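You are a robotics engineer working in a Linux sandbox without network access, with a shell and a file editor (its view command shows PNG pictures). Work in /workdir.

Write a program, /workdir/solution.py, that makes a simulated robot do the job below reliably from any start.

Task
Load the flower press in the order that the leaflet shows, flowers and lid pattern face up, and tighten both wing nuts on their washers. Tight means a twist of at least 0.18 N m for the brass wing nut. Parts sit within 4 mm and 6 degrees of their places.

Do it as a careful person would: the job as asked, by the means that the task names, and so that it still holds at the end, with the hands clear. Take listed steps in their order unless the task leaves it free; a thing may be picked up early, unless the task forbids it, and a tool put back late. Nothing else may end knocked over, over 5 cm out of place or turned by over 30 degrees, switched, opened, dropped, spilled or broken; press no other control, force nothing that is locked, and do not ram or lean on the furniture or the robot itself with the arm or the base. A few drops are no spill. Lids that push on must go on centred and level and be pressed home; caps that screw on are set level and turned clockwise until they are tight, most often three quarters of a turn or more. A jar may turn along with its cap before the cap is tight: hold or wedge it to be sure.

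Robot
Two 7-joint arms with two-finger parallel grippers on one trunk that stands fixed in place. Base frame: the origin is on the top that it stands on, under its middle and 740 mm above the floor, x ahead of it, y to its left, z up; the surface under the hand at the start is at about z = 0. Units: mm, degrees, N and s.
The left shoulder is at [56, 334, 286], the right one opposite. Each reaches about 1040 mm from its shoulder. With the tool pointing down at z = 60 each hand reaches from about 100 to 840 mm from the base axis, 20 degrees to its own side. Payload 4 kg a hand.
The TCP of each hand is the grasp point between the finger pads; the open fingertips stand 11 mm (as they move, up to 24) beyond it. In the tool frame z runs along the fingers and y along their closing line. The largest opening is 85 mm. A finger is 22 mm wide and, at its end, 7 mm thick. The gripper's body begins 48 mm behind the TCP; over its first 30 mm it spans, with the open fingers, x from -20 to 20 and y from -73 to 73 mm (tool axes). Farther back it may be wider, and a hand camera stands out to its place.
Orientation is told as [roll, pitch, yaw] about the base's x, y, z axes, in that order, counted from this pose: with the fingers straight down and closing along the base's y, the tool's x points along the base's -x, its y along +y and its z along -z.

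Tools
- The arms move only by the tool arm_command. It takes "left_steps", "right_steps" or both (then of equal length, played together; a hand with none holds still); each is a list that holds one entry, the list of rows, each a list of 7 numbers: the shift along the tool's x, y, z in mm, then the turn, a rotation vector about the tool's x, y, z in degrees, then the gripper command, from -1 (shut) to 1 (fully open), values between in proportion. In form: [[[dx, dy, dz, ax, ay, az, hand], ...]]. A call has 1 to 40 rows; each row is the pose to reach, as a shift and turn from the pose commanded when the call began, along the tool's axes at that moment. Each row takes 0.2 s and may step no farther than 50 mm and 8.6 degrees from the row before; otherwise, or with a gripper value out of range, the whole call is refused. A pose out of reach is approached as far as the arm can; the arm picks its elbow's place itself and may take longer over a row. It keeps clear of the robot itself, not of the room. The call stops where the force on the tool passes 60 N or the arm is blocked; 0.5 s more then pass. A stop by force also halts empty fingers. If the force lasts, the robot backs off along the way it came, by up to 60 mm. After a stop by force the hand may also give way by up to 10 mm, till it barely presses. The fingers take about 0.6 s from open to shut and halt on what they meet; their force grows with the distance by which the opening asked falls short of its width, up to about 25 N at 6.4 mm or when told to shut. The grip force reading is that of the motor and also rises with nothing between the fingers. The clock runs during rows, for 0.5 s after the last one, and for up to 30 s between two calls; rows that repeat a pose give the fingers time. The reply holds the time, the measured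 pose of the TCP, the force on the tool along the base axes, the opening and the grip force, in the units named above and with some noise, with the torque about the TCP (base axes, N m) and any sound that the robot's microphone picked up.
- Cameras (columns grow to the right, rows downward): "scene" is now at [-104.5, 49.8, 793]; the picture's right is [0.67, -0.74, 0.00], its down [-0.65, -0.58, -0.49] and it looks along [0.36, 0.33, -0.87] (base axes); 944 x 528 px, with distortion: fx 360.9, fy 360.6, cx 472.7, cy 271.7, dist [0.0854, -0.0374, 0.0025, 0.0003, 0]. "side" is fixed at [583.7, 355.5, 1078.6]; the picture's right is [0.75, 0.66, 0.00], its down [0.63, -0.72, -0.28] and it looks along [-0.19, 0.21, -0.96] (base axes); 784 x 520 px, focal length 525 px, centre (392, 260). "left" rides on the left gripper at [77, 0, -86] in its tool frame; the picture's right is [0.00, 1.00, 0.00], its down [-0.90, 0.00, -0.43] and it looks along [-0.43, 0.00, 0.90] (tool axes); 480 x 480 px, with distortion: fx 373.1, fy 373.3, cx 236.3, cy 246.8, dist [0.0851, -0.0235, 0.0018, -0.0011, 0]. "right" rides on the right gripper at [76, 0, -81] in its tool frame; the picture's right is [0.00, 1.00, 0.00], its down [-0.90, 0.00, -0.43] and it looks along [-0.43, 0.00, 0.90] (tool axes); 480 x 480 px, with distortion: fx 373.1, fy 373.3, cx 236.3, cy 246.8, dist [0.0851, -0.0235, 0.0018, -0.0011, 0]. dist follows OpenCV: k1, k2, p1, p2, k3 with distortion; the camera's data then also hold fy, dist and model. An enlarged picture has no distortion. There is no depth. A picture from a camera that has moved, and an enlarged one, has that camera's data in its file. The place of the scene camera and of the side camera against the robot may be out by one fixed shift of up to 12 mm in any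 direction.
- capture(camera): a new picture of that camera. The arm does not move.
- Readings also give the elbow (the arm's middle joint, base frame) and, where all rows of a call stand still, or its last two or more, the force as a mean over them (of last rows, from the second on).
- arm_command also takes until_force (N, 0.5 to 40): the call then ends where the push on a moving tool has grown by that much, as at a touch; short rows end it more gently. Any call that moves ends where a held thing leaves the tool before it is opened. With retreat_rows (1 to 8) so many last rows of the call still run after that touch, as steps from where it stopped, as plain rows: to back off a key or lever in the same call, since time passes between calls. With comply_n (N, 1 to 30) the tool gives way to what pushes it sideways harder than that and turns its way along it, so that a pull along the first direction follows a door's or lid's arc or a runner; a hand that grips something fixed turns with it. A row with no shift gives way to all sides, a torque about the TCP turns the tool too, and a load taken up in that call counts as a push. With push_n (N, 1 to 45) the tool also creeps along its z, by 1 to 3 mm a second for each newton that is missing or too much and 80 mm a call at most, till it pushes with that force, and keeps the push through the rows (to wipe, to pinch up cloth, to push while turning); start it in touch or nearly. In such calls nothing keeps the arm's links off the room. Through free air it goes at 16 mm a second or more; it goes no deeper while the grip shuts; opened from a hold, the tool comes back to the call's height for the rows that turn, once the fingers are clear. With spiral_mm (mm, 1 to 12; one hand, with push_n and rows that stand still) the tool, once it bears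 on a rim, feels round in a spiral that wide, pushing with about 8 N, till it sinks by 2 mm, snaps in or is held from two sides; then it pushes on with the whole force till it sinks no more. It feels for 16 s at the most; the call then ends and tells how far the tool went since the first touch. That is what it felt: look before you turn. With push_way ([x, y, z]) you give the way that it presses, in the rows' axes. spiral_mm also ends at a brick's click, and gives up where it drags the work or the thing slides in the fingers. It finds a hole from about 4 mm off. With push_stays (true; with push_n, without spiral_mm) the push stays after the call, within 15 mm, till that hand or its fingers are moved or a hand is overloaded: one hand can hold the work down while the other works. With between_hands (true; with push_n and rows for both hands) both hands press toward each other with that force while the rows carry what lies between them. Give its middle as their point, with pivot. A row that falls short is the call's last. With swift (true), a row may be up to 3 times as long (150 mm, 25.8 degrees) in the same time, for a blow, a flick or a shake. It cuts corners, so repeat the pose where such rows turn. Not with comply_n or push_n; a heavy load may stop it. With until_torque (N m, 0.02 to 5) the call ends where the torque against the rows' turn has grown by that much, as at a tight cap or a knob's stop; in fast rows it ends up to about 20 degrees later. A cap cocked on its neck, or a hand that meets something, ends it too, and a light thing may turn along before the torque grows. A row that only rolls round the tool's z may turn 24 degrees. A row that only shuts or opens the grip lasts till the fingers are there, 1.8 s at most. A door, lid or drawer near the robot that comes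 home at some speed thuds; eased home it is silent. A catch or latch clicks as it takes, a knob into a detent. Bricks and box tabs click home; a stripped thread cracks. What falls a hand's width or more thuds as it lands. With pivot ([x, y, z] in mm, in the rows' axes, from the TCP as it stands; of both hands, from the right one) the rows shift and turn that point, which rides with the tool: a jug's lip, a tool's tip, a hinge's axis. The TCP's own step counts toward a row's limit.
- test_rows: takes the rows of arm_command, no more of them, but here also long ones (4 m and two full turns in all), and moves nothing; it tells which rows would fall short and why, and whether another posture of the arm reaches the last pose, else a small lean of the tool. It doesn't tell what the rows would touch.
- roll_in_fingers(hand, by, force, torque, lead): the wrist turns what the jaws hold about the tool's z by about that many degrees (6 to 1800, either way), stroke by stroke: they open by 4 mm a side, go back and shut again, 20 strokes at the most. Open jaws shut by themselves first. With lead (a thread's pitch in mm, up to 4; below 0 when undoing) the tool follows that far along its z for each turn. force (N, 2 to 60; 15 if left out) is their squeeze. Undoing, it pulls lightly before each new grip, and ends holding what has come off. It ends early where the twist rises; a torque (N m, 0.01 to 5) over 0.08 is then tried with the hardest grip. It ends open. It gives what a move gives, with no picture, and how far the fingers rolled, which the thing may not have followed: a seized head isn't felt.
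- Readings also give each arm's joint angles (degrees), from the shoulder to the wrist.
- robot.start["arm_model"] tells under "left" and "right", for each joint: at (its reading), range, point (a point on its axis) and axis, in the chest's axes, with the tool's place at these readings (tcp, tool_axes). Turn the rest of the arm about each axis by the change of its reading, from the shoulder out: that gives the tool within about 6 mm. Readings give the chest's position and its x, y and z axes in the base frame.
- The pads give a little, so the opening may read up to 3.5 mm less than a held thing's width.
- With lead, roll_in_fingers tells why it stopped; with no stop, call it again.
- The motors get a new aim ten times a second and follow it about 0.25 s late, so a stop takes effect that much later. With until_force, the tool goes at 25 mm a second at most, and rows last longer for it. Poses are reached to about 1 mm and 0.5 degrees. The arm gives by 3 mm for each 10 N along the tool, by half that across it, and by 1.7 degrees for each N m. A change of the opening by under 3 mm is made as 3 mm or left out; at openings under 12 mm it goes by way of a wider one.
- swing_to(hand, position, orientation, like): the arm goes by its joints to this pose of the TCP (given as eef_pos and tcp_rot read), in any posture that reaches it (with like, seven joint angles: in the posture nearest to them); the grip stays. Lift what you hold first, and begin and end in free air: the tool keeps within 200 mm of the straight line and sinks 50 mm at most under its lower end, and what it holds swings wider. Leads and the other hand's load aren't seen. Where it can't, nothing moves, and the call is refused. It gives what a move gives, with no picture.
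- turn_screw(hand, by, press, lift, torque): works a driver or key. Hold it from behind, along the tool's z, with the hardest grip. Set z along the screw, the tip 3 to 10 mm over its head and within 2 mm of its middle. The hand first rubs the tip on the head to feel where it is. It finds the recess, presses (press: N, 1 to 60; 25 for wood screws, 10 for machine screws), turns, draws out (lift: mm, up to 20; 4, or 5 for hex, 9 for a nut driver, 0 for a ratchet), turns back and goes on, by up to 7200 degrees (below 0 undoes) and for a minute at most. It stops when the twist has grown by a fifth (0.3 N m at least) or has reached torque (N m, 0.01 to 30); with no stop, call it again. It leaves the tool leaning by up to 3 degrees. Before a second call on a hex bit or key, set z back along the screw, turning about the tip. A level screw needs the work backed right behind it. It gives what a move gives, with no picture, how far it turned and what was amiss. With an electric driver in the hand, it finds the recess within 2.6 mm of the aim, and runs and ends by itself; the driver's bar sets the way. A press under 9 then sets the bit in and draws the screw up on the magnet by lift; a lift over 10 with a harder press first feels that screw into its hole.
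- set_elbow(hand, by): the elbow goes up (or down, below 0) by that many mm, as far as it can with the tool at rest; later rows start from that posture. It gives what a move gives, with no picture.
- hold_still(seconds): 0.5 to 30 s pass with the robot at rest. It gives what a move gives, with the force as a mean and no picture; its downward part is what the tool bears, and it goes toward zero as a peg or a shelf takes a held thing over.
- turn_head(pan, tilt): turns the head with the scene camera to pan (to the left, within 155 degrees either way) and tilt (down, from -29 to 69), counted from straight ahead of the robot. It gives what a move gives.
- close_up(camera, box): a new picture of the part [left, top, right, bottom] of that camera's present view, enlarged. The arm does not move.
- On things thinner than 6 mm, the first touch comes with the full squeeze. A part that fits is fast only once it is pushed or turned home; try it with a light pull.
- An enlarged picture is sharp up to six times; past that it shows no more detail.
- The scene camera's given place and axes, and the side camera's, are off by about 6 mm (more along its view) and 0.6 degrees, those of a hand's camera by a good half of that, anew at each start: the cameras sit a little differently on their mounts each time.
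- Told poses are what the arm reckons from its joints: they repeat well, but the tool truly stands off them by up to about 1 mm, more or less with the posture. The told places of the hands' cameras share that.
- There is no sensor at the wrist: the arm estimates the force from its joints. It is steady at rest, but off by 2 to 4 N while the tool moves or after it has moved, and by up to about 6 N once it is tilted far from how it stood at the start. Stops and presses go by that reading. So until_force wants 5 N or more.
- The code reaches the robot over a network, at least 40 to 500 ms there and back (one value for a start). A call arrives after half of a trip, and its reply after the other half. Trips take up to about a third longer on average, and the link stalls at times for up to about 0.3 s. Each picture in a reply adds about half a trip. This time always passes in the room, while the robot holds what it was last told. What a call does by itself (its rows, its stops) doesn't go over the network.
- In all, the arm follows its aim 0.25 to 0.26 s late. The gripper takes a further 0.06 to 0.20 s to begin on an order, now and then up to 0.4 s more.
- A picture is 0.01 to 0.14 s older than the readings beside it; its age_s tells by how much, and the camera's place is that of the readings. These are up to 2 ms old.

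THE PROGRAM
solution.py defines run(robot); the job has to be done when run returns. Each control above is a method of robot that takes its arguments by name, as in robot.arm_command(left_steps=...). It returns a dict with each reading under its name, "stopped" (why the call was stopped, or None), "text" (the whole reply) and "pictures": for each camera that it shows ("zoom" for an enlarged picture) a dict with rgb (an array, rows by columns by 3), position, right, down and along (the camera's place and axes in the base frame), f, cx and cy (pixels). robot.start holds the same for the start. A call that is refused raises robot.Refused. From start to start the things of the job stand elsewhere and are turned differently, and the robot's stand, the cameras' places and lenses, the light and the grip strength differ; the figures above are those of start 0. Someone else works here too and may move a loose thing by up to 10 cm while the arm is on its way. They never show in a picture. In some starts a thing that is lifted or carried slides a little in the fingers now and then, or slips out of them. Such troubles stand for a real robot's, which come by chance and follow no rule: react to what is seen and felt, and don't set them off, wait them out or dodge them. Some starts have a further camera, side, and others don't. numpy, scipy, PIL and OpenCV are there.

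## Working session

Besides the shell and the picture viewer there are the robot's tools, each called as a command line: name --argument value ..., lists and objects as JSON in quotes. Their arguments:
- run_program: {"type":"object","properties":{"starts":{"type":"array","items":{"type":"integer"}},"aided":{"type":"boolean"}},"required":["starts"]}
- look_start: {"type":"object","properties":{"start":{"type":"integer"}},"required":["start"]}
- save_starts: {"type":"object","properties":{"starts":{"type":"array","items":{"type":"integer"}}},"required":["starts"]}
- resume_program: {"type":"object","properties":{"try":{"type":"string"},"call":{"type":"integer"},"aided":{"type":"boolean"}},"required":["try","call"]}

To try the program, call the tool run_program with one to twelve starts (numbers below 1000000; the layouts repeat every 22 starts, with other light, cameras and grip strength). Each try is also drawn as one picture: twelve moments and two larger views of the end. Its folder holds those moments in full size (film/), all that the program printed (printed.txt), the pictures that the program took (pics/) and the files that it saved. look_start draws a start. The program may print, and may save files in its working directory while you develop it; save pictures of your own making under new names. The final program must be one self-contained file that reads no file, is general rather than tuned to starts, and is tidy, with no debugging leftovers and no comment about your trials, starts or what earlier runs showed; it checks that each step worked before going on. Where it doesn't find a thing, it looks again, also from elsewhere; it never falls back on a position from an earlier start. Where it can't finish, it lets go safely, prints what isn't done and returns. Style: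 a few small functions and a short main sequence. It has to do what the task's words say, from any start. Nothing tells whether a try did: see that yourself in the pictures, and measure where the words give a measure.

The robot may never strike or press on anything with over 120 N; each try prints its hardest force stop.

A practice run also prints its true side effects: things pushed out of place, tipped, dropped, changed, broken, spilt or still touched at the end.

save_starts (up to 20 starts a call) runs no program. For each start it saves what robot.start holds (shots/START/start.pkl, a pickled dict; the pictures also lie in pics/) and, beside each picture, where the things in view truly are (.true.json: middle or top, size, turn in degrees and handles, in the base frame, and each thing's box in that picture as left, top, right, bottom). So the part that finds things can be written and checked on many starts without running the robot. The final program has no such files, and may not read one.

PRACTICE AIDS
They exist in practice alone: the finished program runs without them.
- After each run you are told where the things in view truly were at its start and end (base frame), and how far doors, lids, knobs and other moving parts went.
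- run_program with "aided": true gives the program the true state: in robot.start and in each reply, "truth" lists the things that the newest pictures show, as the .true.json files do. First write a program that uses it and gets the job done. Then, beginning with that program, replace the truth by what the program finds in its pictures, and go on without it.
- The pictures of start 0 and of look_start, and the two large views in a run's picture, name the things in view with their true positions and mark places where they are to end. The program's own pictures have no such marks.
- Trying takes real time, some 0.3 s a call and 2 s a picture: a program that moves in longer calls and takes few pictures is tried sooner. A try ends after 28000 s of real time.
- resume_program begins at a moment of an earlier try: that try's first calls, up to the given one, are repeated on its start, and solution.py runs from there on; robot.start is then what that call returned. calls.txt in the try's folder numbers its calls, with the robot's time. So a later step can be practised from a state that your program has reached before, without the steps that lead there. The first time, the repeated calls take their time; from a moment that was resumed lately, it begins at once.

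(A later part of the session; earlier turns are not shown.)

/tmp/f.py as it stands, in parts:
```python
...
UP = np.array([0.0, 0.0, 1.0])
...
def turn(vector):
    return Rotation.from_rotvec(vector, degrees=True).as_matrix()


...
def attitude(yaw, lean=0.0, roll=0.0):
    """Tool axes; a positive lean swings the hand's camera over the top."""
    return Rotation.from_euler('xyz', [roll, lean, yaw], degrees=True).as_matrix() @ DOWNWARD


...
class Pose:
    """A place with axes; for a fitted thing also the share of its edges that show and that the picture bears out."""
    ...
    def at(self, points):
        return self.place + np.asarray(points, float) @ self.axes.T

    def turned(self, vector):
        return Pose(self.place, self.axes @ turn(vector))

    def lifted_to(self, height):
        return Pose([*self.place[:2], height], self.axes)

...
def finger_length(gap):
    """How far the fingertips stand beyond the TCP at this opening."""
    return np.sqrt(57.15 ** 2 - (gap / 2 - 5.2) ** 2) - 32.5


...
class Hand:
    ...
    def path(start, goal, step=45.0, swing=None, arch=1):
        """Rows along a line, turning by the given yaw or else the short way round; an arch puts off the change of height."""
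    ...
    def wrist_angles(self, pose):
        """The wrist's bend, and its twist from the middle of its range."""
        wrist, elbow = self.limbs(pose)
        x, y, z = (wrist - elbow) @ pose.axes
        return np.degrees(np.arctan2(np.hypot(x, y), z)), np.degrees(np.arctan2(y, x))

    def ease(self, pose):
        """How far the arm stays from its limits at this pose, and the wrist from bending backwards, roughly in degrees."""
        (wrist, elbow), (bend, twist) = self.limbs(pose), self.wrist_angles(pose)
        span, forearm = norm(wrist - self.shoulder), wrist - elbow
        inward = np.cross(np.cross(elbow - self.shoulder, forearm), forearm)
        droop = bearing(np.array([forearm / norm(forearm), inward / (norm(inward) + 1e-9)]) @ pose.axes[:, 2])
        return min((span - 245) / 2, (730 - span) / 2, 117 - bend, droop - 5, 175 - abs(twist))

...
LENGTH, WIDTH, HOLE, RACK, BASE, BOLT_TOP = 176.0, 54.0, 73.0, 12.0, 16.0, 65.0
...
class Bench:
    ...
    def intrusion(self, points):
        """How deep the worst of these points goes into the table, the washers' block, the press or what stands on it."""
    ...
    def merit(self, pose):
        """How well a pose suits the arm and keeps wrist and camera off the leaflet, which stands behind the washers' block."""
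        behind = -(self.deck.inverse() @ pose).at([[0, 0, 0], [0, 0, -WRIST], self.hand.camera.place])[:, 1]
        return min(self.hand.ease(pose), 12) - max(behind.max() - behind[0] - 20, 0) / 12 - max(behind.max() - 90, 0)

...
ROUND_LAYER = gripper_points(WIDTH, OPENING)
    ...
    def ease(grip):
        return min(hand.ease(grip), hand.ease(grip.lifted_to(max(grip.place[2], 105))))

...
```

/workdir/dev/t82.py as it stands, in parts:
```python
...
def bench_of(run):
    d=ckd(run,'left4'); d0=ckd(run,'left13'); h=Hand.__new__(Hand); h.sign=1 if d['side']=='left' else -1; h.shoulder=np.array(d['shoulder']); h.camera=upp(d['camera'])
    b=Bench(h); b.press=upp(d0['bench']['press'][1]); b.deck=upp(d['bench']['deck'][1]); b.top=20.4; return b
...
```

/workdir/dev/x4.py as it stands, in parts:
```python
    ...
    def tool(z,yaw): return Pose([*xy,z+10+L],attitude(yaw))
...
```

```bash
cd /workdir && cat > dev/t91.py <<'E'
exec(open('/workdir/dev/t82.py').read().split("if __name__")[0])
import glob
def plan(bench,thickness=3,heights=(260,),yaws=(0,20,-20,40,-40),leans=(52,45,60),slopes=(60,72)):
    hand=bench.hand
    def worth(tool):
        cramp = np.clip(bench.intrusion(tool.at(ROUND_LAYER)) - 3.5, 0, 8)
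        up=[tool.lifted_to(max(z,tool.place[2])) for z in heights]
        tw=[hand.wrist_angles(p)[1] for p in [tool]+up]
        wrapped=np.abs(np.diff(tw)).max()>180 and len(heights)>1
        return min(bench.merit(tool), *(hand.ease(p) for p in up)) - 8 * cramp - 30*wrapped
    def best(layers, hold):
        return max(((worth(layer @ hold), k) for k,layer in enumerate(layers)), key=lambda pair: pair[0])
    across=[bench.press.turned(UP * (side + yaw)) for yaw in yaws for side in (90, 270)]
    rests = [way @ Pose([22, 0, bench.top + thickness]) for way in across]
    stands = [way @ Pose([LENGTH / 2, 0, 8], turn([0, slope - 180, 0])) @ Pose([LENGTH / 2, 0, 0]) for slope in slopes for way in across]
    holds = [Pose([64, 0, -1 - thickness / 2], attitude(0, lean)) @ Pose([0, 0, -finger_length(WIDTH)]) for lean in leans]
    return [(l,[round(x) for x in best(rests,h)],[round(x) for x in best(stands,h)]) for l,h in zip(leans,holds)]
for r in sorted(glob.glob('/workdir/runs/04[34]_start*'),key=lambda r:int(r.split('start')[1])%22):
    run=os.path.basename(r)
    if not os.path.exists(r+'/ck_left4.txt'): continue
    b=bench_of(run)
    print(int(run.split("start")[1])%22, plan(b)); print('   ',plan(b,heights=(110,160,210,260)))
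E
python dev/t91.py
```

```text
0 [(52, [5, 8], [12, 9]), (45, [10, 8], [12, 9]), (60, [0, 8], [12, 9])]
    [(52, [5, 8], [12, 9]), (45, [10, 8], [12, 9]), (60, [0, 8], [12, 9])]
1 [(52, [12, 0], [12, 1]), (45, [12, 0], [12, 1]), (60, [12, 0], [12, 1])]
    [(52, [12, 0], [12, 1]), (45, [12, 0], [12, 1]), (60, [12, 0], [12, 1])]
2 [(52, [12, 6], [12, 7]), (45, [12, 2], [12, 7]), (60, [12, 6], [12, 3])]
    [(52, [12, 6], [12, 7]), (45, [12, 2], [12, 7]), (60, [12, 6], [12, 3])]
3 [(52, [12, 2], [12, 3]), (45, [12, 0], [12, 3]), (60, [12, 2], [12, 1])]
    [(52, [12, 2], [12, 3]), (45, [12, 0], [12, 3]), (60, [12, 2], [12, 1])]
4 [(52, [12, 3], [12, 2]), (45, [12, 3], [12, 2]), (60, [11, 3], [12, 2])]
    [(52, [12, 3], [12, 2]), (45, [12, 3], [12, 2]), (60, [11, 3], [12, 2])]
5 [(52, [12, 2], [12, 3]), (45, [12, 2], [12, 3]), (60, [11, 6], [12, 3])]
    [(52, [12, 2], [12, 3]), (45, [12, 2], [12, 3]), (60, [11, 6], [12, 3])]
6 [(52, [12, 0], [12, 1]), (45, [12, 0], [12, 3]), (60, [12, 2], [12, 1])]
    [(52, [12, 0], [12, 1]), (45, [12, 0], [12, 3]), (60, [12, 2], [12, 1])]
7 [(52, [-13, 8], [-5, 18]), (45, [-13, 8], [-11, 18]), (60, [-9, 8], [2, 18])]
    [(52, [-43, 8], [-5, 18]), (45, [-27, 7], [-11, 18]), (60, [-34, 7], [2, 18])]
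8 [(52, [12, 3], [12, 2]), (45, [12, 3], [12, 6]), (60, [11, 7], [12, 2])]
    [(52, [12, 3], [12, 2]), (45, [12, 3], [12, 6]), (60, [11, 7], [12, 2])]
9 [(52, [11, 8], [11, 19]), (45, [12, 8], [7, 19]), (60, [11, 8], [11, 19])]
    [(52, [11, 8], [11, 19]), (45, [12, 8], [7, 19]), (60, [11, 8], [11, 19])]
9 [(52, [11, 8], [11, 19]), (45, [12, 8], [7, 19]), (60, [11, 8], [11, 19])]
    [(52, [11, 8], [11, 19]), (45, [12, 8], [7, 19]), (60, [11, 8], [11, 19])]
10 [(52, [12, 7], [12, 6]), (45, [12, 3], [12, 6]), (60, [12, 7], [12, 2])]
    [(52, [12, 7], [12, 6]), (45, [12, 3], [12, 6]), (60, [12, 7], [12, 2])]
11 [(52, [12, 8], [12, 9]), (45, [12, 8], [12, 9]), (60, [12, 8], [12, 9])]
    [(52, [12, 8], [12, 9]), (45, [12, 8], [12, 9]), (60, [12, 8], [12, 9])]
12 [(52, [12, 8], [12, 9]), (45, [12, 8], [12, 9]), (60, [12, 8], [12, 9])]
    [(52, [12, 8], [12, 9]), (45, [12, 8], [12, 9]), (60, [12, 8], [12, 9])]
13 [(52, [12, 0], [12, 1]), (45, [12, 0], [12, 1]), (60, [12, 0], [12, 1])]
    [(52, [12, 0], [12, 1]), (45, [12, 0], [12, 1]), (60, [12, 0], [12, 1])]
14 [(52, [12, 2], [12, 3]), (45, [12, 2], [12, 3]), (60, [12, 2], [12, 1])]
    [(52, [12, 2], [12, 3]), (45, [12, 2], [12, 3]), (60, [12, 2], [12, 1])]
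15 [(52, [10, 5], [12, 4]), (45, [12, 5], [12, 4]), (60, [7, 5], [12, 4])]
    [(52, [10, 5], [12, 4]), (45, [12, 5], [12, 4]), (60, [7, 5], [12, 4])]
16 [(52, [-72, 8], [-5, 17]), (45, [-47, 8], [-13, 17]), (60, [-103, 6], [-3, 17])]
    [(52, [-80, 6], [-5, 17]), (45, [-55, 6], [-13, 17]), (60, [-103, 6], [-3, 17])]
17 [(52, [12, 0], [12, 1]), (45, [12, 0], [12, 1]), (60, [12, 0], [12, 1])]
    [(52, [12, 0], [12, 1]), (45, [12, 0], [12, 1]), (60, [12, 0], [12, 1])]
18 [(52, [12, 2], [12, 3]), (45, [12, 2], [12, 3]), (60, [11, 6], [12, 3])]
    [(52, [12, 2], [12, 3]), (45, [12, 2], [12, 3]), (60, [11, 6], [12, 3])]
19 [(52, [12, 7], [12, 6]), (45, [12, 3], [12, 6]), (60, [12, 7], [12, 2])]
    [(52, [12, 7], [12, 6]), (45, [12, 3], [12, 6]), (60, [12, 7], [12, 2])]
20 [(52, [-15, 8], [-1, 16]), (45, [-16, 8], [-7, 16]), (60, [-9, 8], [6, 16])]
    [(52, [-45, 8], [-1, 16]), (45, [-17, 7], [-7, 16]), (60, [-39, 8], [6, 16])]
21 [(52, [12, 2], [12, 3]), (45, [12, 2], [12, 3]), (60, [12, 6], [12, 3])]
    [(52, [12, 2], [12, 3]), (45, [12, 2], [12, 3]), (60, [12, 6], [12, 3])]
```

```bash
cd /workdir && python dev/final.py && cp solution.py old/final_run060.py && rm -rf old/src_run060 && cp -r src old/src_run060 && python -m pyflakes solution.py; wc -l solution.py; grep -n "log(\|say(\|save(\|ck(" solution.py | head; md5sum solution.py
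```

```text
undefined set() unused {'__add__', '__init__', '__matmul__'}
unused attrs set()
1696 lines, longest 130 over 130: 0
1696 solution.py
57:def block(xs, ys, zs):
63:    return np.stack([np.cos(angle), np.sin(angle), 0 * angle], -1) * radius + centre
110:    finger = np.vstack([block([-11 - spare, 11 + spare], [inner - spare, inner + 7 + spare], [tip + spare]),
111:                        block([-11 - spare, 11 + spare], [inner - spare, inner + 13 + spare], [tip - 38])])
112:    links = np.vstack([block([-19, 19], [inner + 4, inner + 33], [tip - 42]), block([-19, 19], [inner + 4, 62], [-55])])
119:    return np.vstack([block(np.linspace(-11, 11, 5), across, finger_length(width) - np.array([0, 4, 8, 14, 24, 36])),
120:                      block(np.linspace(-19, 19, 5), np.linspace(-1, 1, 15) * (opening / 2 + 34), [finger_length(opening) - 42]),
121:                      block([-20, 20], np.linspace(-70, 70, 9), [-50, -75]), block([-45, 45], [-40, 0, 40], [-85, -120, -160])])
160:        bend = np.stack([2 * p1 * x * y + p2 * (r + 2 * x * x), p1 * (r + 2 * y * y) + 2 * p2 * x * y], -1)
193:        places = self.project(pose.at(np.stack([x, y, 0 * x], -1)))
8cff398c40c6fc98a0ca0ca49c74077c  solution.py
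python3.13: No module named pyflakes
```

run_program --starts '[68,69,70,71,72,74,76,77,78,79,80,83]'

```text
start 68: the program ran to its end; ended at 1675 s after 948 calls; force stops 0; side effects: none; picture: runs/060_start68/film.png
truly, at the start (base frame, mm): flower press base middle [419.0, 581.0, 33.0], turned -179.0 degrees; corrugated card layer middle [651.0, 647.0, 14.0], turned -177.0 degrees; blue daisy blotter middle [169.0, 498.0, 14.0], turned 179.0 degrees; corrugated card layer middle [171.0, 581.0, 14.0], turned 179.0 degrees; cream fern blotter middle [655.0, 564.0, 14.0], turned -177.0 degrees; corrugated card layer middle [660.0, 482.0, 14.0], turned -177.0 degrees; pink viola blotter middle [172.0, 664.0, 14.0], turned 179.0 degrees; corrugated card layer middle [168.0, 415.0, 14.0], turned 179.0 degrees; wooden press lid middle [664.0, 399.0, 17.0], turned -177.0 degrees; steel washer middle [452.0, 388.0, 16.0], turned 179.0 degrees; steel washer middle [402.0, 388.0, 16.0], turned 179.0 degrees; brass wing nut middle [443.0, 655.0, 6.0], turned 61.0 degrees; brass wing nut middle [377.0, 474.0, 6.0], turned -173.0 degrees; pink mailer left front ear middle [-117.0, 654.0, 2.0], turned to -0.0 degrees (shut 90.0, open 0.0); pink mailer left inner wall middle [-33.0, 570.0, 2.0], turned to 0.0 degrees (shut 90.0, open 0.0); pink mailer left wall top middle [-68.0, 570.0, 2.0], turned to 0.0 degrees (shut 90.0, open 0.0)
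truly, at the end (base frame, mm): flower press base middle [420.0, 578.0, 33.0], turned 179.0 degrees; corrugated card layer middle [420.0, 577.0, 25.0], turned 179.0 degrees; blue daisy blotter middle [421.0, 577.0, 22.0], turned 178.0 degrees; corrugated card layer middle [420.0, 577.0, 33.0], turned 179.0 degrees; cream fern blotter middle [420.0, 577.0, 29.0], turned 179.0 degrees; corrugated card layer middle [419.0, 578.0, 18.0], turned -1.0 degrees; pink viola blotter middle [420.0, 577.0, 37.0], turned 179.0 degrees; corrugated card layer middle [421.0, 576.0, 41.0], turned 179.0 degrees; wooden press lid middle [420.0, 577.0, 48.0], turned 178.0 degrees; steel washer middle [493.0, 576.0, 54.0], turned 178.0 degrees; steel washer middle [346.0, 579.0, 54.0], turned 178.0 degrees; brass wing nut middle [347.0, 579.0, 64.0], turned -135.0 degrees; brass wing nut middle [493.0, 576.0, 64.0], turned -141.0 degrees; hardware block middle [427.0, 388.0, 8.0], turned 179.0 degrees; ribbed drying rack middle [658.0, 523.0, 6.0], turned -177.0 degrees; ribbed drying rack middle [170.0, 539.0, 6.0], turned 179.0 degrees
truly, parts that move: pink mailer left front ear turns from 90 (shut) to 0 (open) degrees: -0 at the start, -0 to -0 on the way, -0 at the end; pink mailer left inner wall turns from 90 (shut) to 0 (open) degrees: 0 at the start, 0 to 0 on the way, 0 at the end; pink mailer left wall top turns from 90 (shut) to 0 (open) degrees: 0 at the start, 0 to 0 on the way, 0 at the end
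Trying again: the part has slipped out of the fingers.
Trying again: the part has slipped out of the fingers.
Trying again: the part has slipped out of the fingers.
Trying again: the part has slipped out of the fingers.
A wing nut is tight at 0.37 N m.
Trying again: the nut did not stay upright.
A wing nut is tight at 0.35 N m.
The press is loaded and both wing nuts are tight.

start 69: the program ran to its end; ended at 1244 s after 902 calls; force stops 0; side effects: none; picture: runs/060_start69/film.png
truly, at the start (base frame, mm): flower press base middle [432.0, 474.0, 33.0], turned -175.0 degrees; corrugated card layer middle [641.0, 669.0, 14.0], turned -175.0 degrees; blue daisy blotter middle [173.0, 494.0, 14.0], turned -179.0 degrees; corrugated card layer middle [171.0, 577.0, 14.0], turned -179.0 degrees; cream fern blotter middle [648.0, 586.0, 14.0], turned -175.0 degrees; corrugated card layer middle [655.0, 503.0, 14.0], turned -175.0 degrees; pink viola blotter middle [170.0, 660.0, 14.0], turned -179.0 degrees; corrugated card layer middle [175.0, 411.0, 14.0], turned -179.0 degrees; wooden press lid middle [662.0, 421.0, 17.0], turned -175.0 degrees; steel washer middle [445.0, 402.0, 16.0], turned -180.0 degrees; steel washer middle [395.0, 402.0, 16.0], turned -180.0 degrees; brass wing nut middle [339.0, 628.0, 6.0], turned 121.0 degrees; brass wing nut middle [406.0, 374.0, 8.0], turned -178.0 degrees; flower press leaflet middle [484.0, 226.0, 133.0], turned 175.0 degrees; white tray middle [580.0, -35.0, 12.0], turned 0.0 degrees; pressing block middle [290.0, -200.0, 18.0], turned 20.0 degrees
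truly, at the end (base frame, mm): flower press base middle [433.0, 475.0, 33.0], turned -176.0 degrees; corrugated card layer middle [432.0, 474.0, 25.0], turned 4.0 degrees; blue daisy blotter middle [433.0, 475.0, 22.0], turned -176.0 degrees; corrugated card layer middle [433.0, 474.0, 33.0], turned -176.0 degrees; cream fern blotter middle [432.0, 474.0, 29.0], turned -176.0 degrees; corrugated card layer middle [432.0, 475.0, 18.0], turned -176.0 degrees; pink viola blotter middle [432.0, 475.0, 37.0], turned 4.0 degrees; corrugated card layer middle [432.0, 475.0, 41.0], turned -176.0 degrees; wooden press lid middle [433.0, 475.0, 48.0], turned -175.0 degrees; steel washer middle [506.0, 481.0, 54.0], turned -179.0 degrees; steel washer middle [360.0, 470.0, 54.0], turned 177.0 degrees; brass wing nut middle [505.0, 480.0, 64.0], turned -163.0 degrees; brass wing nut middle [360.0, 469.0, 64.0], turned -142.0 degrees; hardware block middle [421.0, 403.0, 8.0], turned -180.0 degrees; flower press leaflet middle [484.0, 226.0, 133.0], turned 175.0 degrees; ribbed drying rack middle [651.0, 545.0, 6.0], turned -175.0 degrees
truly, parts that move: pink mailer left inner wall turns from 90 (shut) to 0 (open) degrees: 0 at the start, 0 to 0 on the way, 0 at the end; pink mailer left wall top turns from 90 (shut) to 0 (open) degrees: 0 at the start, 0 to 0 on the way, 0 at the end
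Trying again: the part has slipped out of the fingers.
Trying again: the part has slipped out of the fingers.
Trying again: the part has slipped out of the fingers.
A wing nut is tight at 0.38 N m.
A wing nut is tight at 0.38 N m.
The press is loaded and both wing nuts are tight.

start 70: the program ran to its end; ended at 1511 s after 955 calls; force stops 0; side effects: none; picture: runs/060_start70/film.png
truly, at the start (base frame, mm): flower press base middle [413.0, 488.0, 33.0], turned 177.0 degrees; corrugated card layer middle [611.0, 671.0, 14.0], turned -175.0 degrees; blue daisy blotter middle [195.0, 494.0, 14.0], turned -180.0 degrees; corrugated card layer middle [194.0, 577.0, 14.0], turned -180.0 degrees; cream fern blotter middle [619.0, 588.0, 14.0], turned -175.0 degrees; corrugated card layer middle [626.0, 505.0, 14.0], turned -175.0 degrees; pink viola blotter middle [194.0, 660.0, 14.0], turned -180.0 degrees; corrugated card layer middle [195.0, 411.0, 14.0], turned -180.0 degrees; wooden press lid middle [634.0, 423.0, 17.0], turned -175.0 degrees; steel washer middle [443.0, 415.0, 16.0], turned 179.0 degrees; steel washer middle [393.0, 416.0, 16.0], turned 179.0 degrees; brass wing nut middle [383.0, 628.0, 6.0], turned -39.0 degrees; brass wing nut middle [449.0, 575.0, 6.0], turned 103.0 degrees; flower press leaflet middle [367.0, 256.0, 133.0], turned -180.0 degrees; ribbed drying rack middle [195.0, 536.0, 6.0], turned -180.0 degrees; pink mailer left inner wall middle [-33.0, 570.0, 2.0], turned to 0.0 degrees (shut 90.0, open 0.0)
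truly, at the end (base frame, mm): flower press base middle [411.0, 489.0, 33.0], turned 174.0 degrees; corrugated card layer middle [411.0, 489.0, 25.0], turned 174.0 degrees; blue daisy blotter middle [411.0, 488.0, 22.0], turned 174.0 degrees; corrugated card layer middle [411.0, 488.0, 33.0], turned 175.0 degrees; cream fern blotter middle [411.0, 488.0, 29.0], turned 174.0 degrees; corrugated card layer middle [411.0, 490.0, 18.0], turned -5.0 degrees; pink viola blotter middle [411.0, 488.0, 37.0], turned 174.0 degrees; corrugated card layer middle [410.0, 488.0, 41.0], turned 174.0 degrees; wooden press lid middle [411.0, 489.0, 48.0], turned 174.0 degrees; steel washer middle [484.0, 483.0, 54.0], turned 177.0 degrees; steel washer middle [338.0, 496.0, 54.0], turned 174.0 degrees; brass wing nut middle [339.0, 496.0, 64.0], turned -143.0 degrees; brass wing nut middle [484.0, 482.0, 64.0], turned -126.0 degrees; hardware block middle [418.0, 416.0, 8.0], turned 179.0 degrees; flower press leaflet middle [367.0, 256.0, 133.0], turned -180.0 degrees; ribbed drying rack middle [195.0, 536.0, 6.0], turned -180.0 degrees
truly, parts that move: pink mailer left inner wall turns from 90 (shut) to 0 (open) degrees: 0 at the start, 0 to 0 on the way, 0 at the end; pink mailer left wall top turns from 90 (shut) to 0 (open) degrees: 0 at the start, 0 to 0 on the way, 0 at the end
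Trying again: the part has slipped out of the fingers.
A wing nut is tight at 0.43 N m.
A wing nut is tight at 0.36 N m.
The press is loaded and both wing nuts are tight.

start 71: the program ran to its end; ended at 1866 s after 957 calls; force stops 0; side effects: none; picture: runs/060_start71/film.png
truly, at the start (base frame, mm): flower press base middle [420.0, 508.0, 33.0], turned -180.0 degrees; corrugated card layer middle [617.0, 671.0, 14.0], turned -176.0 degrees; blue daisy blotter middle [201.0, 498.0, 14.0], turned -178.0 degrees; corrugated card layer middle [198.0, 581.0, 14.0], turned -178.0 degrees; cream fern blotter middle [624.0, 589.0, 14.0], turned -176.0 degrees; corrugated card layer middle [630.0, 506.0, 14.0], turned -176.0 degrees; pink viola blotter middle [195.0, 664.0, 14.0], turned -178.0 degrees; corrugated card layer middle [204.0, 415.0, 14.0], turned -178.0 degrees; wooden press lid middle [636.0, 423.0, 17.0], turned -176.0 degrees; steel washer middle [431.0, 384.0, 16.0], turned 179.0 degrees; steel washer middle [381.0, 385.0, 16.0], turned 179.0 degrees; brass wing nut middle [473.0, 619.0, 6.0], turned 143.0 degrees; brass wing nut middle [355.0, 448.0, 6.0], turned 60.0 degrees; flower press leaflet middle [466.0, 204.0, 133.0], turned -170.0 degrees; white tray middle [580.0, -35.0, 12.0], turned 0.0 degrees; pressing block middle [290.0, -200.0, 18.0], turned 20.0 degrees
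truly, at the end (base frame, mm): flower press base middle [455.0, 538.0, 33.0], turned -179.0 degrees; corrugated card layer middle [455.0, 539.0, 25.0], turned -179.0 degrees; blue daisy blotter middle [456.0, 538.0, 22.0], turned -179.0 degrees; corrugated card layer middle [455.0, 538.0, 33.0], turned -179.0 degrees; cream fern blotter middle [456.0, 539.0, 29.0], turned -179.0 degrees; corrugated card layer middle [455.0, 539.0, 18.0], turned -179.0 degrees; pink viola blotter middle [456.0, 538.0, 37.0], turned 1.0 degrees; corrugated card layer middle [455.0, 538.0, 41.0], turned -178.0 degrees; wooden press lid middle [456.0, 539.0, 48.0], turned -179.0 degrees; steel washer middle [528.0, 540.0, 54.0], turned 165.0 degrees; steel washer middle [382.0, 537.0, 54.0], turned 162.0 degrees; brass wing nut middle [382.0, 537.0, 64.0], turned -155.0 degrees; brass wing nut middle [528.0, 540.0, 64.0], turned -161.0 degrees; flower press leaflet middle [466.0, 204.0, 133.0], turned -170.0 degrees; hardware block middle [406.0, 385.0, 8.0], turned 179.0 degrees; ribbed drying rack middle [627.0, 547.0, 6.0], turned -176.0 degrees
truly, parts that move: pink mailer left inner wall turns from 90 (shut) to 0 (open) degrees: 0 at the start, 0 to 0 on the way, 0 at the end
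Trying again: the part has slipped out of the fingers.
Trying again: not all that is needed can be seen.
Trying again: the press is not where it was.
Trying again: the fern layer does not lie on a rack.
A wing nut is tight at 0.38 N m.
A wing nut is tight at 0.37 N m.
The press is loaded and both wing nuts are tight.

start 72: the program ran to its end; ended at 1253 s after 855 calls; force stops 0; side effects: none; picture: runs/060_start72/film.png
truly, at the start (base frame, mm): flower press base middle [407.0, 576.0, 33.0], turned 26.0 degrees; corrugated card layer middle [655.0, 653.0, 14.0], turned 178.0 degrees; blue daisy blotter middle [197.0, 476.0, 14.0], turned -176.0 degrees; corrugated card layer middle [191.0, 559.0, 14.0], turned -176.0 degrees; cream fern blotter middle [652.0, 571.0, 14.0], turned 178.0 degrees; corrugated card layer middle [649.0, 488.0, 14.0], turned 178.0 degrees; pink viola blotter middle [185.0, 642.0, 14.0], turned -176.0 degrees; corrugated card layer middle [203.0, 393.0, 14.0], turned -176.0 degrees; wooden press lid middle [646.0, 405.0, 17.0], turned 178.0 degrees; steel washer middle [442.0, 373.0, 16.0], turned -178.0 degrees; steel washer middle [392.0, 372.0, 16.0], turned -178.0 degrees; brass wing nut middle [346.0, 681.0, 6.0], turned 143.0 degrees; brass wing nut middle [408.0, 471.0, 6.0], turned -153.0 degrees; flower press leaflet middle [355.0, 213.0, 133.0], turned -177.0 degrees; white tray middle [580.0, -35.0, 12.0], turned 0.0 degrees; pressing block middle [290.0, -200.0, 18.0], turned 20.0 degrees
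truly, at the end (base frame, mm): flower press base middle [405.0, 576.0, 33.0], turned 23.0 degrees; corrugated card layer middle [406.0, 576.0, 25.0], turned 23.0 degrees; blue daisy blotter middle [406.0, 576.0, 22.0], turned -157.0 degrees; corrugated card layer middle [406.0, 576.0, 33.0], turned -157.0 degrees; cream fern blotter middle [406.0, 576.0, 29.0], turned -157.0 degrees; corrugated card layer middle [406.0, 576.0, 18.0], turned -157.0 degrees; pink viola blotter middle [407.0, 576.0, 37.0], turned 23.0 degrees; corrugated card layer middle [406.0, 575.0, 41.0], turned -157.0 degrees; wooden press lid middle [406.0, 576.0, 48.0], turned -157.0 degrees; steel washer middle [472.0, 605.0, 54.0], turned 178.0 degrees; steel washer middle [339.0, 548.0, 54.0], turned 178.0 degrees; brass wing nut middle [473.0, 604.0, 64.0], turned -145.0 degrees; brass wing nut middle [338.0, 548.0, 64.0], turned -134.0 degrees; flower press leaflet middle [355.0, 213.0, 133.0], turned -177.0 degrees; hardware block middle [417.0, 372.0, 8.0], turned -178.0 degrees; ribbed drying rack middle [194.0, 518.0, 6.0], turned -176.0 degrees
truly, parts that move: pink mailer left inner wall turns from 90 (shut) to 0 (open) degrees: 0 at the start, 0 to 0 on the way, 0 at the end
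A wing nut is tight at 0.36 N m.
A wing nut is tight at 0.37 N m.
The press is loaded and both wing nuts are tight.

start 74: the program ran to its end; ended at 1140 s after 828 calls; force stops 0; side effects: none; picture: runs/060_start74/film.png
truly, at the start (base frame, mm): flower press base middle [406.0, 487.0, 33.0], turned 174.0 degrees; corrugated card layer middle [625.0, 669.0, 14.0], turned -177.0 degrees; blue daisy blotter middle [208.0, 505.0, 14.0], turned 173.0 degrees; corrugated card layer middle [218.0, 587.0, 14.0], turned 173.0 degrees; cream fern blotter middle [629.0, 586.0, 14.0], turned -177.0 degrees; corrugated card layer middle [632.0, 503.0, 14.0], turned -177.0 degrees; pink viola blotter middle [228.0, 669.0, 14.0], turned 173.0 degrees; corrugated card layer middle [198.0, 422.0, 14.0], turned 173.0 degrees; wooden press lid middle [636.0, 420.0, 17.0], turned -177.0 degrees; steel washer middle [449.0, 402.0, 16.0], turned 176.0 degrees; steel washer middle [399.0, 406.0, 16.0], turned 176.0 degrees; brass wing nut middle [395.0, 611.0, 6.0], turned 37.0 degrees; brass wing nut middle [452.0, 606.0, 6.0], turned 98.0 degrees; ribbed drying rack middle [630.0, 544.0, 6.0], turned -177.0 degrees; flower press leaflet middle [509.0, 238.0, 133.0], turned 176.0 degrees; hardware block middle [424.0, 404.0, 8.0], turned 176.0 degrees
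truly, at the end (base frame, mm): flower press base middle [407.0, 492.0, 33.0], turned 168.0 degrees; corrugated card layer middle [408.0, 491.0, 25.0], turned 168.0 degrees; blue daisy blotter middle [408.0, 492.0, 22.0], turned 168.0 degrees; corrugated card layer middle [408.0, 492.0, 33.0], turned 169.0 degrees; cream fern blotter middle [408.0, 491.0, 29.0], turned 169.0 degrees; corrugated card layer middle [407.0, 492.0, 18.0], turned -12.0 degrees; pink viola blotter middle [407.0, 493.0, 37.0], turned 169.0 degrees; corrugated card layer middle [407.0, 492.0, 41.0], turned 169.0 degrees; wooden press lid middle [408.0, 492.0, 48.0], turned 168.0 degrees; steel washer middle [478.0, 478.0, 54.0], turned 170.0 degrees; steel washer middle [336.0, 506.0, 54.0], turned 170.0 degrees; brass wing nut middle [336.0, 507.0, 64.0], turned -130.0 degrees; brass wing nut middle [479.0, 477.0, 64.0], turned -144.0 degrees; hardware block middle [424.0, 404.0, 8.0], turned 176.0 degrees; flower press leaflet middle [509.0, 238.0, 133.0], turned 176.0 degrees; ribbed drying rack middle [213.0, 546.0, 6.0], turned 173.0 degrees
truly, parts that move: pink mailer left inner wall turns from 90 (shut) to 0 (open) degrees: 0 at the start, 0 to 0 on the way, 0 at the end
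A wing nut is tight at 0.39 N m.
A wing nut is tight at 0.39 N m.
The press is loaded and both wing nuts are tight.

start 76: the program ran to its end; ended at 1301 s after 884 calls; force stops 0; side effects: none; picture: runs/060_start76/film.png
truly, at the start (base frame, mm): flower press base middle [416.0, 494.0, 33.0], turned 169.0 degrees; corrugated card layer middle [631.0, 671.0, 14.0], turned -176.0 degrees; blue daisy blotter middle [187.0, 509.0, 14.0], turned -174.0 degrees; corrugated card layer middle [178.0, 591.0, 14.0], turned -174.0 degrees; cream fern blotter middle [637.0, 588.0, 14.0], turned -176.0 degrees; corrugated card layer middle [643.0, 505.0, 14.0], turned -176.0 degrees; pink viola blotter middle [170.0, 674.0, 14.0], turned -174.0 degrees; corrugated card layer middle [196.0, 426.0, 14.0], turned -174.0 degrees; wooden press lid middle [649.0, 422.0, 17.0], turned -176.0 degrees; steel washer middle [430.0, 398.0, 16.0], turned -176.0 degrees; steel washer middle [380.0, 395.0, 16.0], turned -176.0 degrees; brass wing nut middle [423.0, 641.0, 6.0], turned 143.0 degrees; brass wing nut middle [399.0, 569.0, 6.0], turned 12.0 degrees; flower press leaflet middle [424.0, 227.0, 133.0], turned -175.0 degrees; hardware block middle [405.0, 396.0, 8.0], turned -176.0 degrees; ribbed drying rack middle [640.0, 546.0, 6.0], turned -176.0 degrees
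truly, at the end (base frame, mm): flower press base middle [416.0, 493.0, 33.0], turned 168.0 degrees; corrugated card layer middle [417.0, 492.0, 25.0], turned 168.0 degrees; blue daisy blotter middle [417.0, 492.0, 22.0], turned 168.0 degrees; corrugated card layer middle [417.0, 493.0, 33.0], turned 168.0 degrees; cream fern blotter middle [417.0, 492.0, 29.0], turned 168.0 degrees; corrugated card layer middle [416.0, 493.0, 18.0], turned 168.0 degrees; pink viola blotter middle [416.0, 493.0, 37.0], turned 168.0 degrees; corrugated card layer middle [417.0, 493.0, 41.0], turned 168.0 degrees; wooden press lid middle [417.0, 493.0, 48.0], turned 168.0 degrees; steel washer middle [488.0, 478.0, 54.0], turned -178.0 degrees; steel washer middle [344.0, 508.0, 54.0], turned -178.0 degrees; brass wing nut middle [344.0, 508.0, 64.0], turned -152.0 degrees; brass wing nut middle [487.0, 477.0, 64.0], turned -145.0 degrees; hardware block middle [405.0, 396.0, 8.0], turned -176.0 degrees; flower press leaflet middle [424.0, 227.0, 133.0], turned -175.0 degrees; ribbed drying rack middle [183.0, 550.0, 6.0], turned -174.0 degrees
truly, parts that move: pink mailer left inner wall turns from 90 (shut) to 0 (open) degrees: 0 at the start, 0 to 0 on the way, 0 at the end; pink mailer left wall top turns from 90 (shut) to 0 (open) degrees: 0 at the start, 0 to 0 on the way, 0 at the end
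A wing nut is tight at 0.36 N m.
A wing nut is tight at 0.38 N m.
The press is loaded and both wing nuts are tight.

start 77: the program ran to its end; ended at 1167 s after 815 calls; force stops 0; side effects: none; picture: runs/060_start77/film.png
truly, at the start (base frame, mm): flower press base middle [499.0, 537.0, 33.0], turned 86.0 degrees; corrugated card layer middle [641.0, 659.0, 14.0], turned -176.0 degrees; blue daisy blotter middle [202.0, 497.0, 14.0], turned -177.0 degrees; corrugated card layer middle [198.0, 580.0, 14.0], turned -177.0 degrees; cream fern blotter middle [647.0, 576.0, 14.0], turned -176.0 degrees; corrugated card layer middle [653.0, 493.0, 14.0], turned -176.0 degrees; pink viola blotter middle [194.0, 663.0, 14.0], turned -177.0 degrees; corrugated card layer middle [206.0, 414.0, 14.0], turned -177.0 degrees; wooden press lid middle [659.0, 410.0, 17.0], turned -176.0 degrees; steel washer middle [448.0, 397.0, 16.0], turned -179.0 degrees; steel washer middle [398.0, 397.0, 16.0], turned -179.0 degrees; brass wing nut middle [407.0, 464.0, 6.0], turned -128.0 degrees; brass wing nut middle [358.0, 660.0, 6.0], turned -89.0 degrees; flower press leaflet middle [430.0, 250.0, 133.0], turned 179.0 degrees; white tray middle [580.0, -35.0, 12.0], turned 0.0 degrees; hardware block middle [423.0, 397.0, 8.0], turned -179.0 degrees
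truly, at the end (base frame, mm): flower press base middle [489.0, 541.0, 33.0], turned 73.0 degrees; corrugated card layer middle [490.0, 540.0, 25.0], turned -107.0 degrees; blue daisy blotter middle [490.0, 540.0, 22.0], turned -107.0 degrees; corrugated card layer middle [490.0, 541.0, 33.0], turned -107.0 degrees; cream fern blotter middle [490.0, 540.0, 29.0], turned -107.0 degrees; corrugated card layer middle [489.0, 541.0, 18.0], turned -107.0 degrees; pink viola blotter middle [490.0, 541.0, 37.0], turned -108.0 degrees; corrugated card layer middle [491.0, 541.0, 41.0], turned -107.0 degrees; wooden press lid middle [490.0, 540.0, 48.0], turned -108.0 degrees; steel washer middle [467.0, 471.0, 54.0], turned 167.0 degrees; steel washer middle [511.0, 610.0, 54.0], turned 168.0 degrees; brass wing nut middle [467.0, 471.0, 64.0], turned -156.0 degrees; brass wing nut middle [511.0, 610.0, 64.0], turned -173.0 degrees; flower press leaflet middle [430.0, 250.0, 133.0], turned 179.0 degrees; hardware block middle [423.0, 397.0, 8.0], turned -179.0 degrees; ribbed drying rack middle [650.0, 534.0, 6.0], turned -176.0 degrees
truly, parts that move: pink mailer left inner wall turns from 90 (shut) to 0 (open) degrees: 0 at the start, 0 to 0 on the way, 0 at the end
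A wing nut is tight at 0.37 N m.
A wing nut is tight at 0.38 N m.
The press is loaded and both wing nuts are tight.

start 78: the program ran to its end; ended at 1528 s after 942 calls; force stops 0; side effects: none; picture: runs/060_start78/film.png
truly, at the start (base frame, mm): flower press base middle [412.0, 608.0, 33.0], turned -82.0 degrees; corrugated card layer middle [637.0, 659.0, 14.0], turned 180.0 degrees; blue daisy blotter middle [216.0, 500.0, 14.0], turned 180.0 degrees; corrugated card layer middle [217.0, 583.0, 14.0], turned 180.0 degrees; cream fern blotter middle [637.0, 576.0, 14.0], turned 180.0 degrees; corrugated card layer middle [636.0, 493.0, 14.0], turned 180.0 degrees; pink viola blotter middle [217.0, 666.0, 14.0], turned 180.0 degrees; corrugated card layer middle [216.0, 417.0, 14.0], turned 180.0 degrees; wooden press lid middle [636.0, 410.0, 17.0], turned 180.0 degrees; steel washer middle [453.0, 395.0, 16.0], turned -178.0 degrees; steel washer middle [403.0, 393.0, 16.0], turned -178.0 degrees; brass wing nut middle [357.0, 458.0, 6.0], turned 0.0 degrees; brass wing nut middle [442.0, 466.0, 6.0], turned -162.0 degrees; flower press leaflet middle [356.0, 212.0, 133.0], turned 177.0 degrees; ribbed drying rack middle [217.0, 541.0, 6.0], turned 180.0 degrees; white tray middle [580.0, -35.0, 12.0], turned 0.0 degrees
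truly, at the end (base frame, mm): flower press base middle [406.0, 606.0, 33.0], turned -88.0 degrees; corrugated card layer middle [405.0, 606.0, 41.0], turned -88.0 degrees; blue daisy blotter middle [406.0, 606.0, 22.0], turned -88.0 degrees; corrugated card layer middle [405.0, 606.0, 25.0], turned -88.0 degrees; cream fern blotter middle [405.0, 607.0, 29.0], turned 92.0 degrees; corrugated card layer middle [406.0, 606.0, 18.0], turned -88.0 degrees; pink viola blotter middle [406.0, 606.0, 37.0], turned -88.0 degrees; corrugated card layer middle [405.0, 607.0, 33.0], turned -88.0 degrees; wooden press lid middle [405.0, 607.0, 48.0], turned -88.0 degrees; steel washer middle [403.0, 679.0, 54.0], turned 160.0 degrees; steel washer middle [409.0, 534.0, 54.0], turned 176.0 degrees; brass wing nut middle [403.0, 679.0, 64.0], turned -170.0 degrees; brass wing nut middle [409.0, 533.0, 64.0], turned -155.0 degrees; flower press leaflet middle [356.0, 212.0, 133.0], turned 177.0 degrees; ribbed drying rack middle [217.0, 541.0, 6.0], turned 180.0 degrees; hardware block middle [428.0, 394.0, 8.0], turned -178.0 degrees
truly, parts that move: pink mailer left inner wall turns from 90 (shut) to 0 (open) degrees: 0 at the start, 0 to 0 on the way, 0 at the end
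A wing nut is tight at 0.40 N m.
A wing nut is tight at 0.44 N m.
The press is loaded and both wing nuts are tight.

start 79: the program ran to its end; ended at 1559 s after 961 calls; force stops 0; side effects: none; picture: runs/060_start79/film.png
truly, at the start (base frame, mm): flower press base middle [403.0, 606.0, 33.0], turned 44.0 degrees; corrugated card layer middle [632.0, 664.0, 14.0], turned -174.0 degrees; blue daisy blotter middle [173.0, 513.0, 14.0], turned -177.0 degrees; corrugated card layer middle [168.0, 595.0, 14.0], turned -177.0 degrees; cream fern blotter middle [641.0, 581.0, 14.0], turned -174.0 degrees; corrugated card layer middle [649.0, 499.0, 14.0], turned -174.0 degrees; pink viola blotter middle [163.0, 678.0, 14.0], turned -177.0 degrees; corrugated card layer middle [178.0, 430.0, 14.0], turned -177.0 degrees; wooden press lid middle [658.0, 416.0, 17.0], turned -174.0 degrees; steel washer middle [466.0, 397.0, 16.0], turned -176.0 degrees; steel washer middle [416.0, 393.0, 16.0], turned -176.0 degrees; brass wing nut middle [476.0, 491.0, 6.0], turned -55.0 degrees; brass wing nut middle [518.0, 559.0, 6.0], turned 90.0 degrees; flower press leaflet middle [401.0, 232.0, 133.0], turned -178.0 degrees; hardware block middle [441.0, 395.0, 8.0], turned -176.0 degrees; white tray middle [580.0, -35.0, 12.0], turned 0.0 degrees
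truly, at the end (base frame, mm): flower press base middle [390.0, 640.0, 33.0], turned 13.0 degrees; corrugated card layer middle [390.0, 639.0, 25.0], turned -167.0 degrees; blue daisy blotter middle [389.0, 640.0, 22.0], turned -167.0 degrees; corrugated card layer middle [390.0, 639.0, 33.0], turned -167.0 degrees; cream fern blotter middle [390.0, 640.0, 29.0], turned -167.0 degrees; corrugated card layer middle [390.0, 640.0, 18.0], turned 13.0 degrees; pink viola blotter middle [390.0, 639.0, 37.0], turned 13.0 degrees; corrugated card layer middle [390.0, 640.0, 41.0], turned -167.0 degrees; wooden press lid middle [390.0, 640.0, 48.0], turned -167.0 degrees; steel washer middle [461.0, 656.0, 54.0], turned 134.0 degrees; steel washer middle [318.0, 623.0, 54.0], turned 152.0 degrees; brass wing nut middle [318.0, 623.0, 64.0], turned -178.0 degrees; brass wing nut middle [461.0, 656.0, 64.0], turned 170.0 degrees; flower press leaflet middle [401.0, 232.0, 133.0], turned -178.0 degrees; hardware block middle [441.0, 395.0, 8.0], turned -176.0 degrees; ribbed drying rack middle [171.0, 554.0, 6.0], turned -177.0 degrees
truly, parts that move: pink mailer left inner wall turns from 90 (shut) to 0 (open) degrees: 0 at the start, 0 to 0 on the way, 0 at the end
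Trying again: the part has slipped out of the fingers.
A wing nut is tight at 0.36 N m.
Trying again: the press turns along before the nut is tight.
A wing nut is tight at 0.27 N m.
The press is loaded and both wing nuts are tight.

start 80: the program ran to its end; ended at 1092 s after 831 calls; force stops 0; side effects: none; picture: runs/060_start80/film.png
truly, at the start (base frame, mm): flower press base middle [423.0, 484.0, 33.0], turned -179.0 degrees; corrugated card layer middle [618.0, 652.0, 14.0], turned -180.0 degrees; blue daisy blotter middle [224.0, 488.0, 14.0], turned 176.0 degrees; corrugated card layer middle [230.0, 571.0, 14.0], turned 176.0 degrees; cream fern blotter middle [618.0, 569.0, 14.0], turned -180.0 degrees; corrugated card layer middle [618.0, 486.0, 14.0], turned -180.0 degrees; pink viola blotter middle [237.0, 654.0, 14.0], turned 176.0 degrees; corrugated card layer middle [218.0, 405.0, 14.0], turned 176.0 degrees; wooden press lid middle [619.0, 403.0, 17.0], turned -180.0 degrees; steel washer middle [445.0, 402.0, 16.0], turned -180.0 degrees; steel washer middle [395.0, 402.0, 16.0], turned -180.0 degrees; brass wing nut middle [488.0, 594.0, 6.0], turned 0.0 degrees; brass wing nut middle [401.0, 596.0, 6.0], turned 95.0 degrees; flower press leaflet middle [361.0, 210.0, 133.0], turned -168.0 degrees; white tray middle [580.0, -35.0, 12.0], turned 0.0 degrees; hardware block middle [420.0, 402.0, 8.0], turned -180.0 degrees
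truly, at the end (base frame, mm): flower press base middle [422.0, 480.0, 33.0], turned 179.0 degrees; corrugated card layer middle [422.0, 480.0, 25.0], turned 179.0 degrees; blue daisy blotter middle [421.0, 480.0, 22.0], turned 180.0 degrees; corrugated card layer middle [422.0, 480.0, 33.0], turned 179.0 degrees; cream fern blotter middle [421.0, 480.0, 29.0], turned 180.0 degrees; corrugated card layer middle [422.0, 480.0, 18.0], turned 179.0 degrees; pink viola blotter middle [421.0, 480.0, 37.0], turned -1.0 degrees; corrugated card layer middle [422.0, 480.0, 41.0], turned 179.0 degrees; wooden press lid middle [422.0, 481.0, 48.0], turned 180.0 degrees; steel washer middle [495.0, 479.0, 54.0], turned -179.0 degrees; steel washer middle [349.0, 481.0, 54.0], turned 178.0 degrees; brass wing nut middle [349.0, 481.0, 64.0], turned -145.0 degrees; brass wing nut middle [495.0, 479.0, 64.0], turned -162.0 degrees; hardware block middle [420.0, 402.0, 8.0], turned 180.0 degrees; flower press leaflet middle [361.0, 210.0, 133.0], turned -168.0 degrees; ribbed drying rack middle [227.0, 530.0, 6.0], turned 176.0 degrees
truly, parts that move: pink mailer left inner wall turns from 90 (shut) to 0 (open) degrees: 0 at the start, 0 to 0 on the way, 0 at the end
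A wing nut is tight at 0.38 N m.
A wing nut is tight at 0.38 N m.
The press is loaded and both wing nuts are tight.

start 83: the program ran to its end; ended at 1361 s after 895 calls; force stops 0; side effects: none; picture: runs/060_start83/film.png
truly, at the start (base frame, mm): flower press base middle [445.0, 499.0, 33.0], turned -158.0 degrees; corrugated card layer middle [649.0, 656.0, 14.0], turned -177.0 degrees; blue daisy blotter middle [195.0, 502.0, 14.0], turned -178.0 degrees; corrugated card layer middle [191.0, 585.0, 14.0], turned -178.0 degrees; cream fern blotter middle [654.0, 573.0, 14.0], turned -177.0 degrees; corrugated card layer middle [659.0, 491.0, 14.0], turned -177.0 degrees; pink viola blotter middle [188.0, 667.0, 14.0], turned -178.0 degrees; corrugated card layer middle [198.0, 419.0, 14.0], turned -178.0 degrees; wooden press lid middle [664.0, 408.0, 17.0], turned -177.0 degrees; steel washer middle [445.0, 402.0, 16.0], turned -180.0 degrees; steel washer middle [395.0, 402.0, 16.0], turned -180.0 degrees; brass wing nut middle [450.0, 594.0, 6.0], turned 101.0 degrees; brass wing nut middle [507.0, 628.0, 6.0], turned -73.0 degrees; flower press leaflet middle [458.0, 245.0, 133.0], turned -177.0 degrees; hardware block middle [420.0, 402.0, 8.0], turned -180.0 degrees; white tray middle [580.0, -35.0, 12.0], turned 0.0 degrees
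truly, at the end (base frame, mm): flower press base middle [446.0, 500.0, 33.0], turned -160.0 degrees; corrugated card layer middle [446.0, 500.0, 25.0], turned 20.0 degrees; blue daisy blotter middle [446.0, 501.0, 22.0], turned -160.0 degrees; corrugated card layer middle [445.0, 500.0, 33.0], turned -160.0 degrees; cream fern blotter middle [445.0, 500.0, 29.0], turned -160.0 degrees; corrugated card layer middle [446.0, 500.0, 18.0], turned -160.0 degrees; pink viola blotter middle [445.0, 500.0, 37.0], turned 20.0 degrees; corrugated card layer middle [446.0, 501.0, 41.0], turned -160.0 degrees; wooden press lid middle [445.0, 500.0, 48.0], turned -160.0 degrees; steel washer middle [514.0, 525.0, 54.0], turned 178.0 degrees; steel washer middle [378.0, 474.0, 54.0], turned 179.0 degrees; brass wing nut middle [377.0, 475.0, 64.0], turned -148.0 degrees; brass wing nut middle [514.0, 525.0, 64.0], turned -140.0 degrees; hardware block middle [420.0, 402.0, 8.0], turned 180.0 degrees; flower press leaflet middle [458.0, 245.0, 133.0], turned -177.0 degrees; ribbed drying rack middle [656.0, 532.0, 6.0], turned -177.0 degrees
truly, parts that move: pink mailer left inner wall turns from 90 (shut) to 0 (open) degrees: 0 at the start, 0 to 0 on the way, 0 at the end; pink mailer left wall top turns from 90 (shut) to 0 (open) degrees: 0 at the start, 0 to 0 on the way, 0 at the end
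Trying again: the part has slipped out of the fingers.
Trying again: the part has slipped out of the fingers.
A wing nut is tight at 0.39 N m.
A wing nut is tight at 0.43 N m.
The press is loaded and both wing nuts are tight.
```

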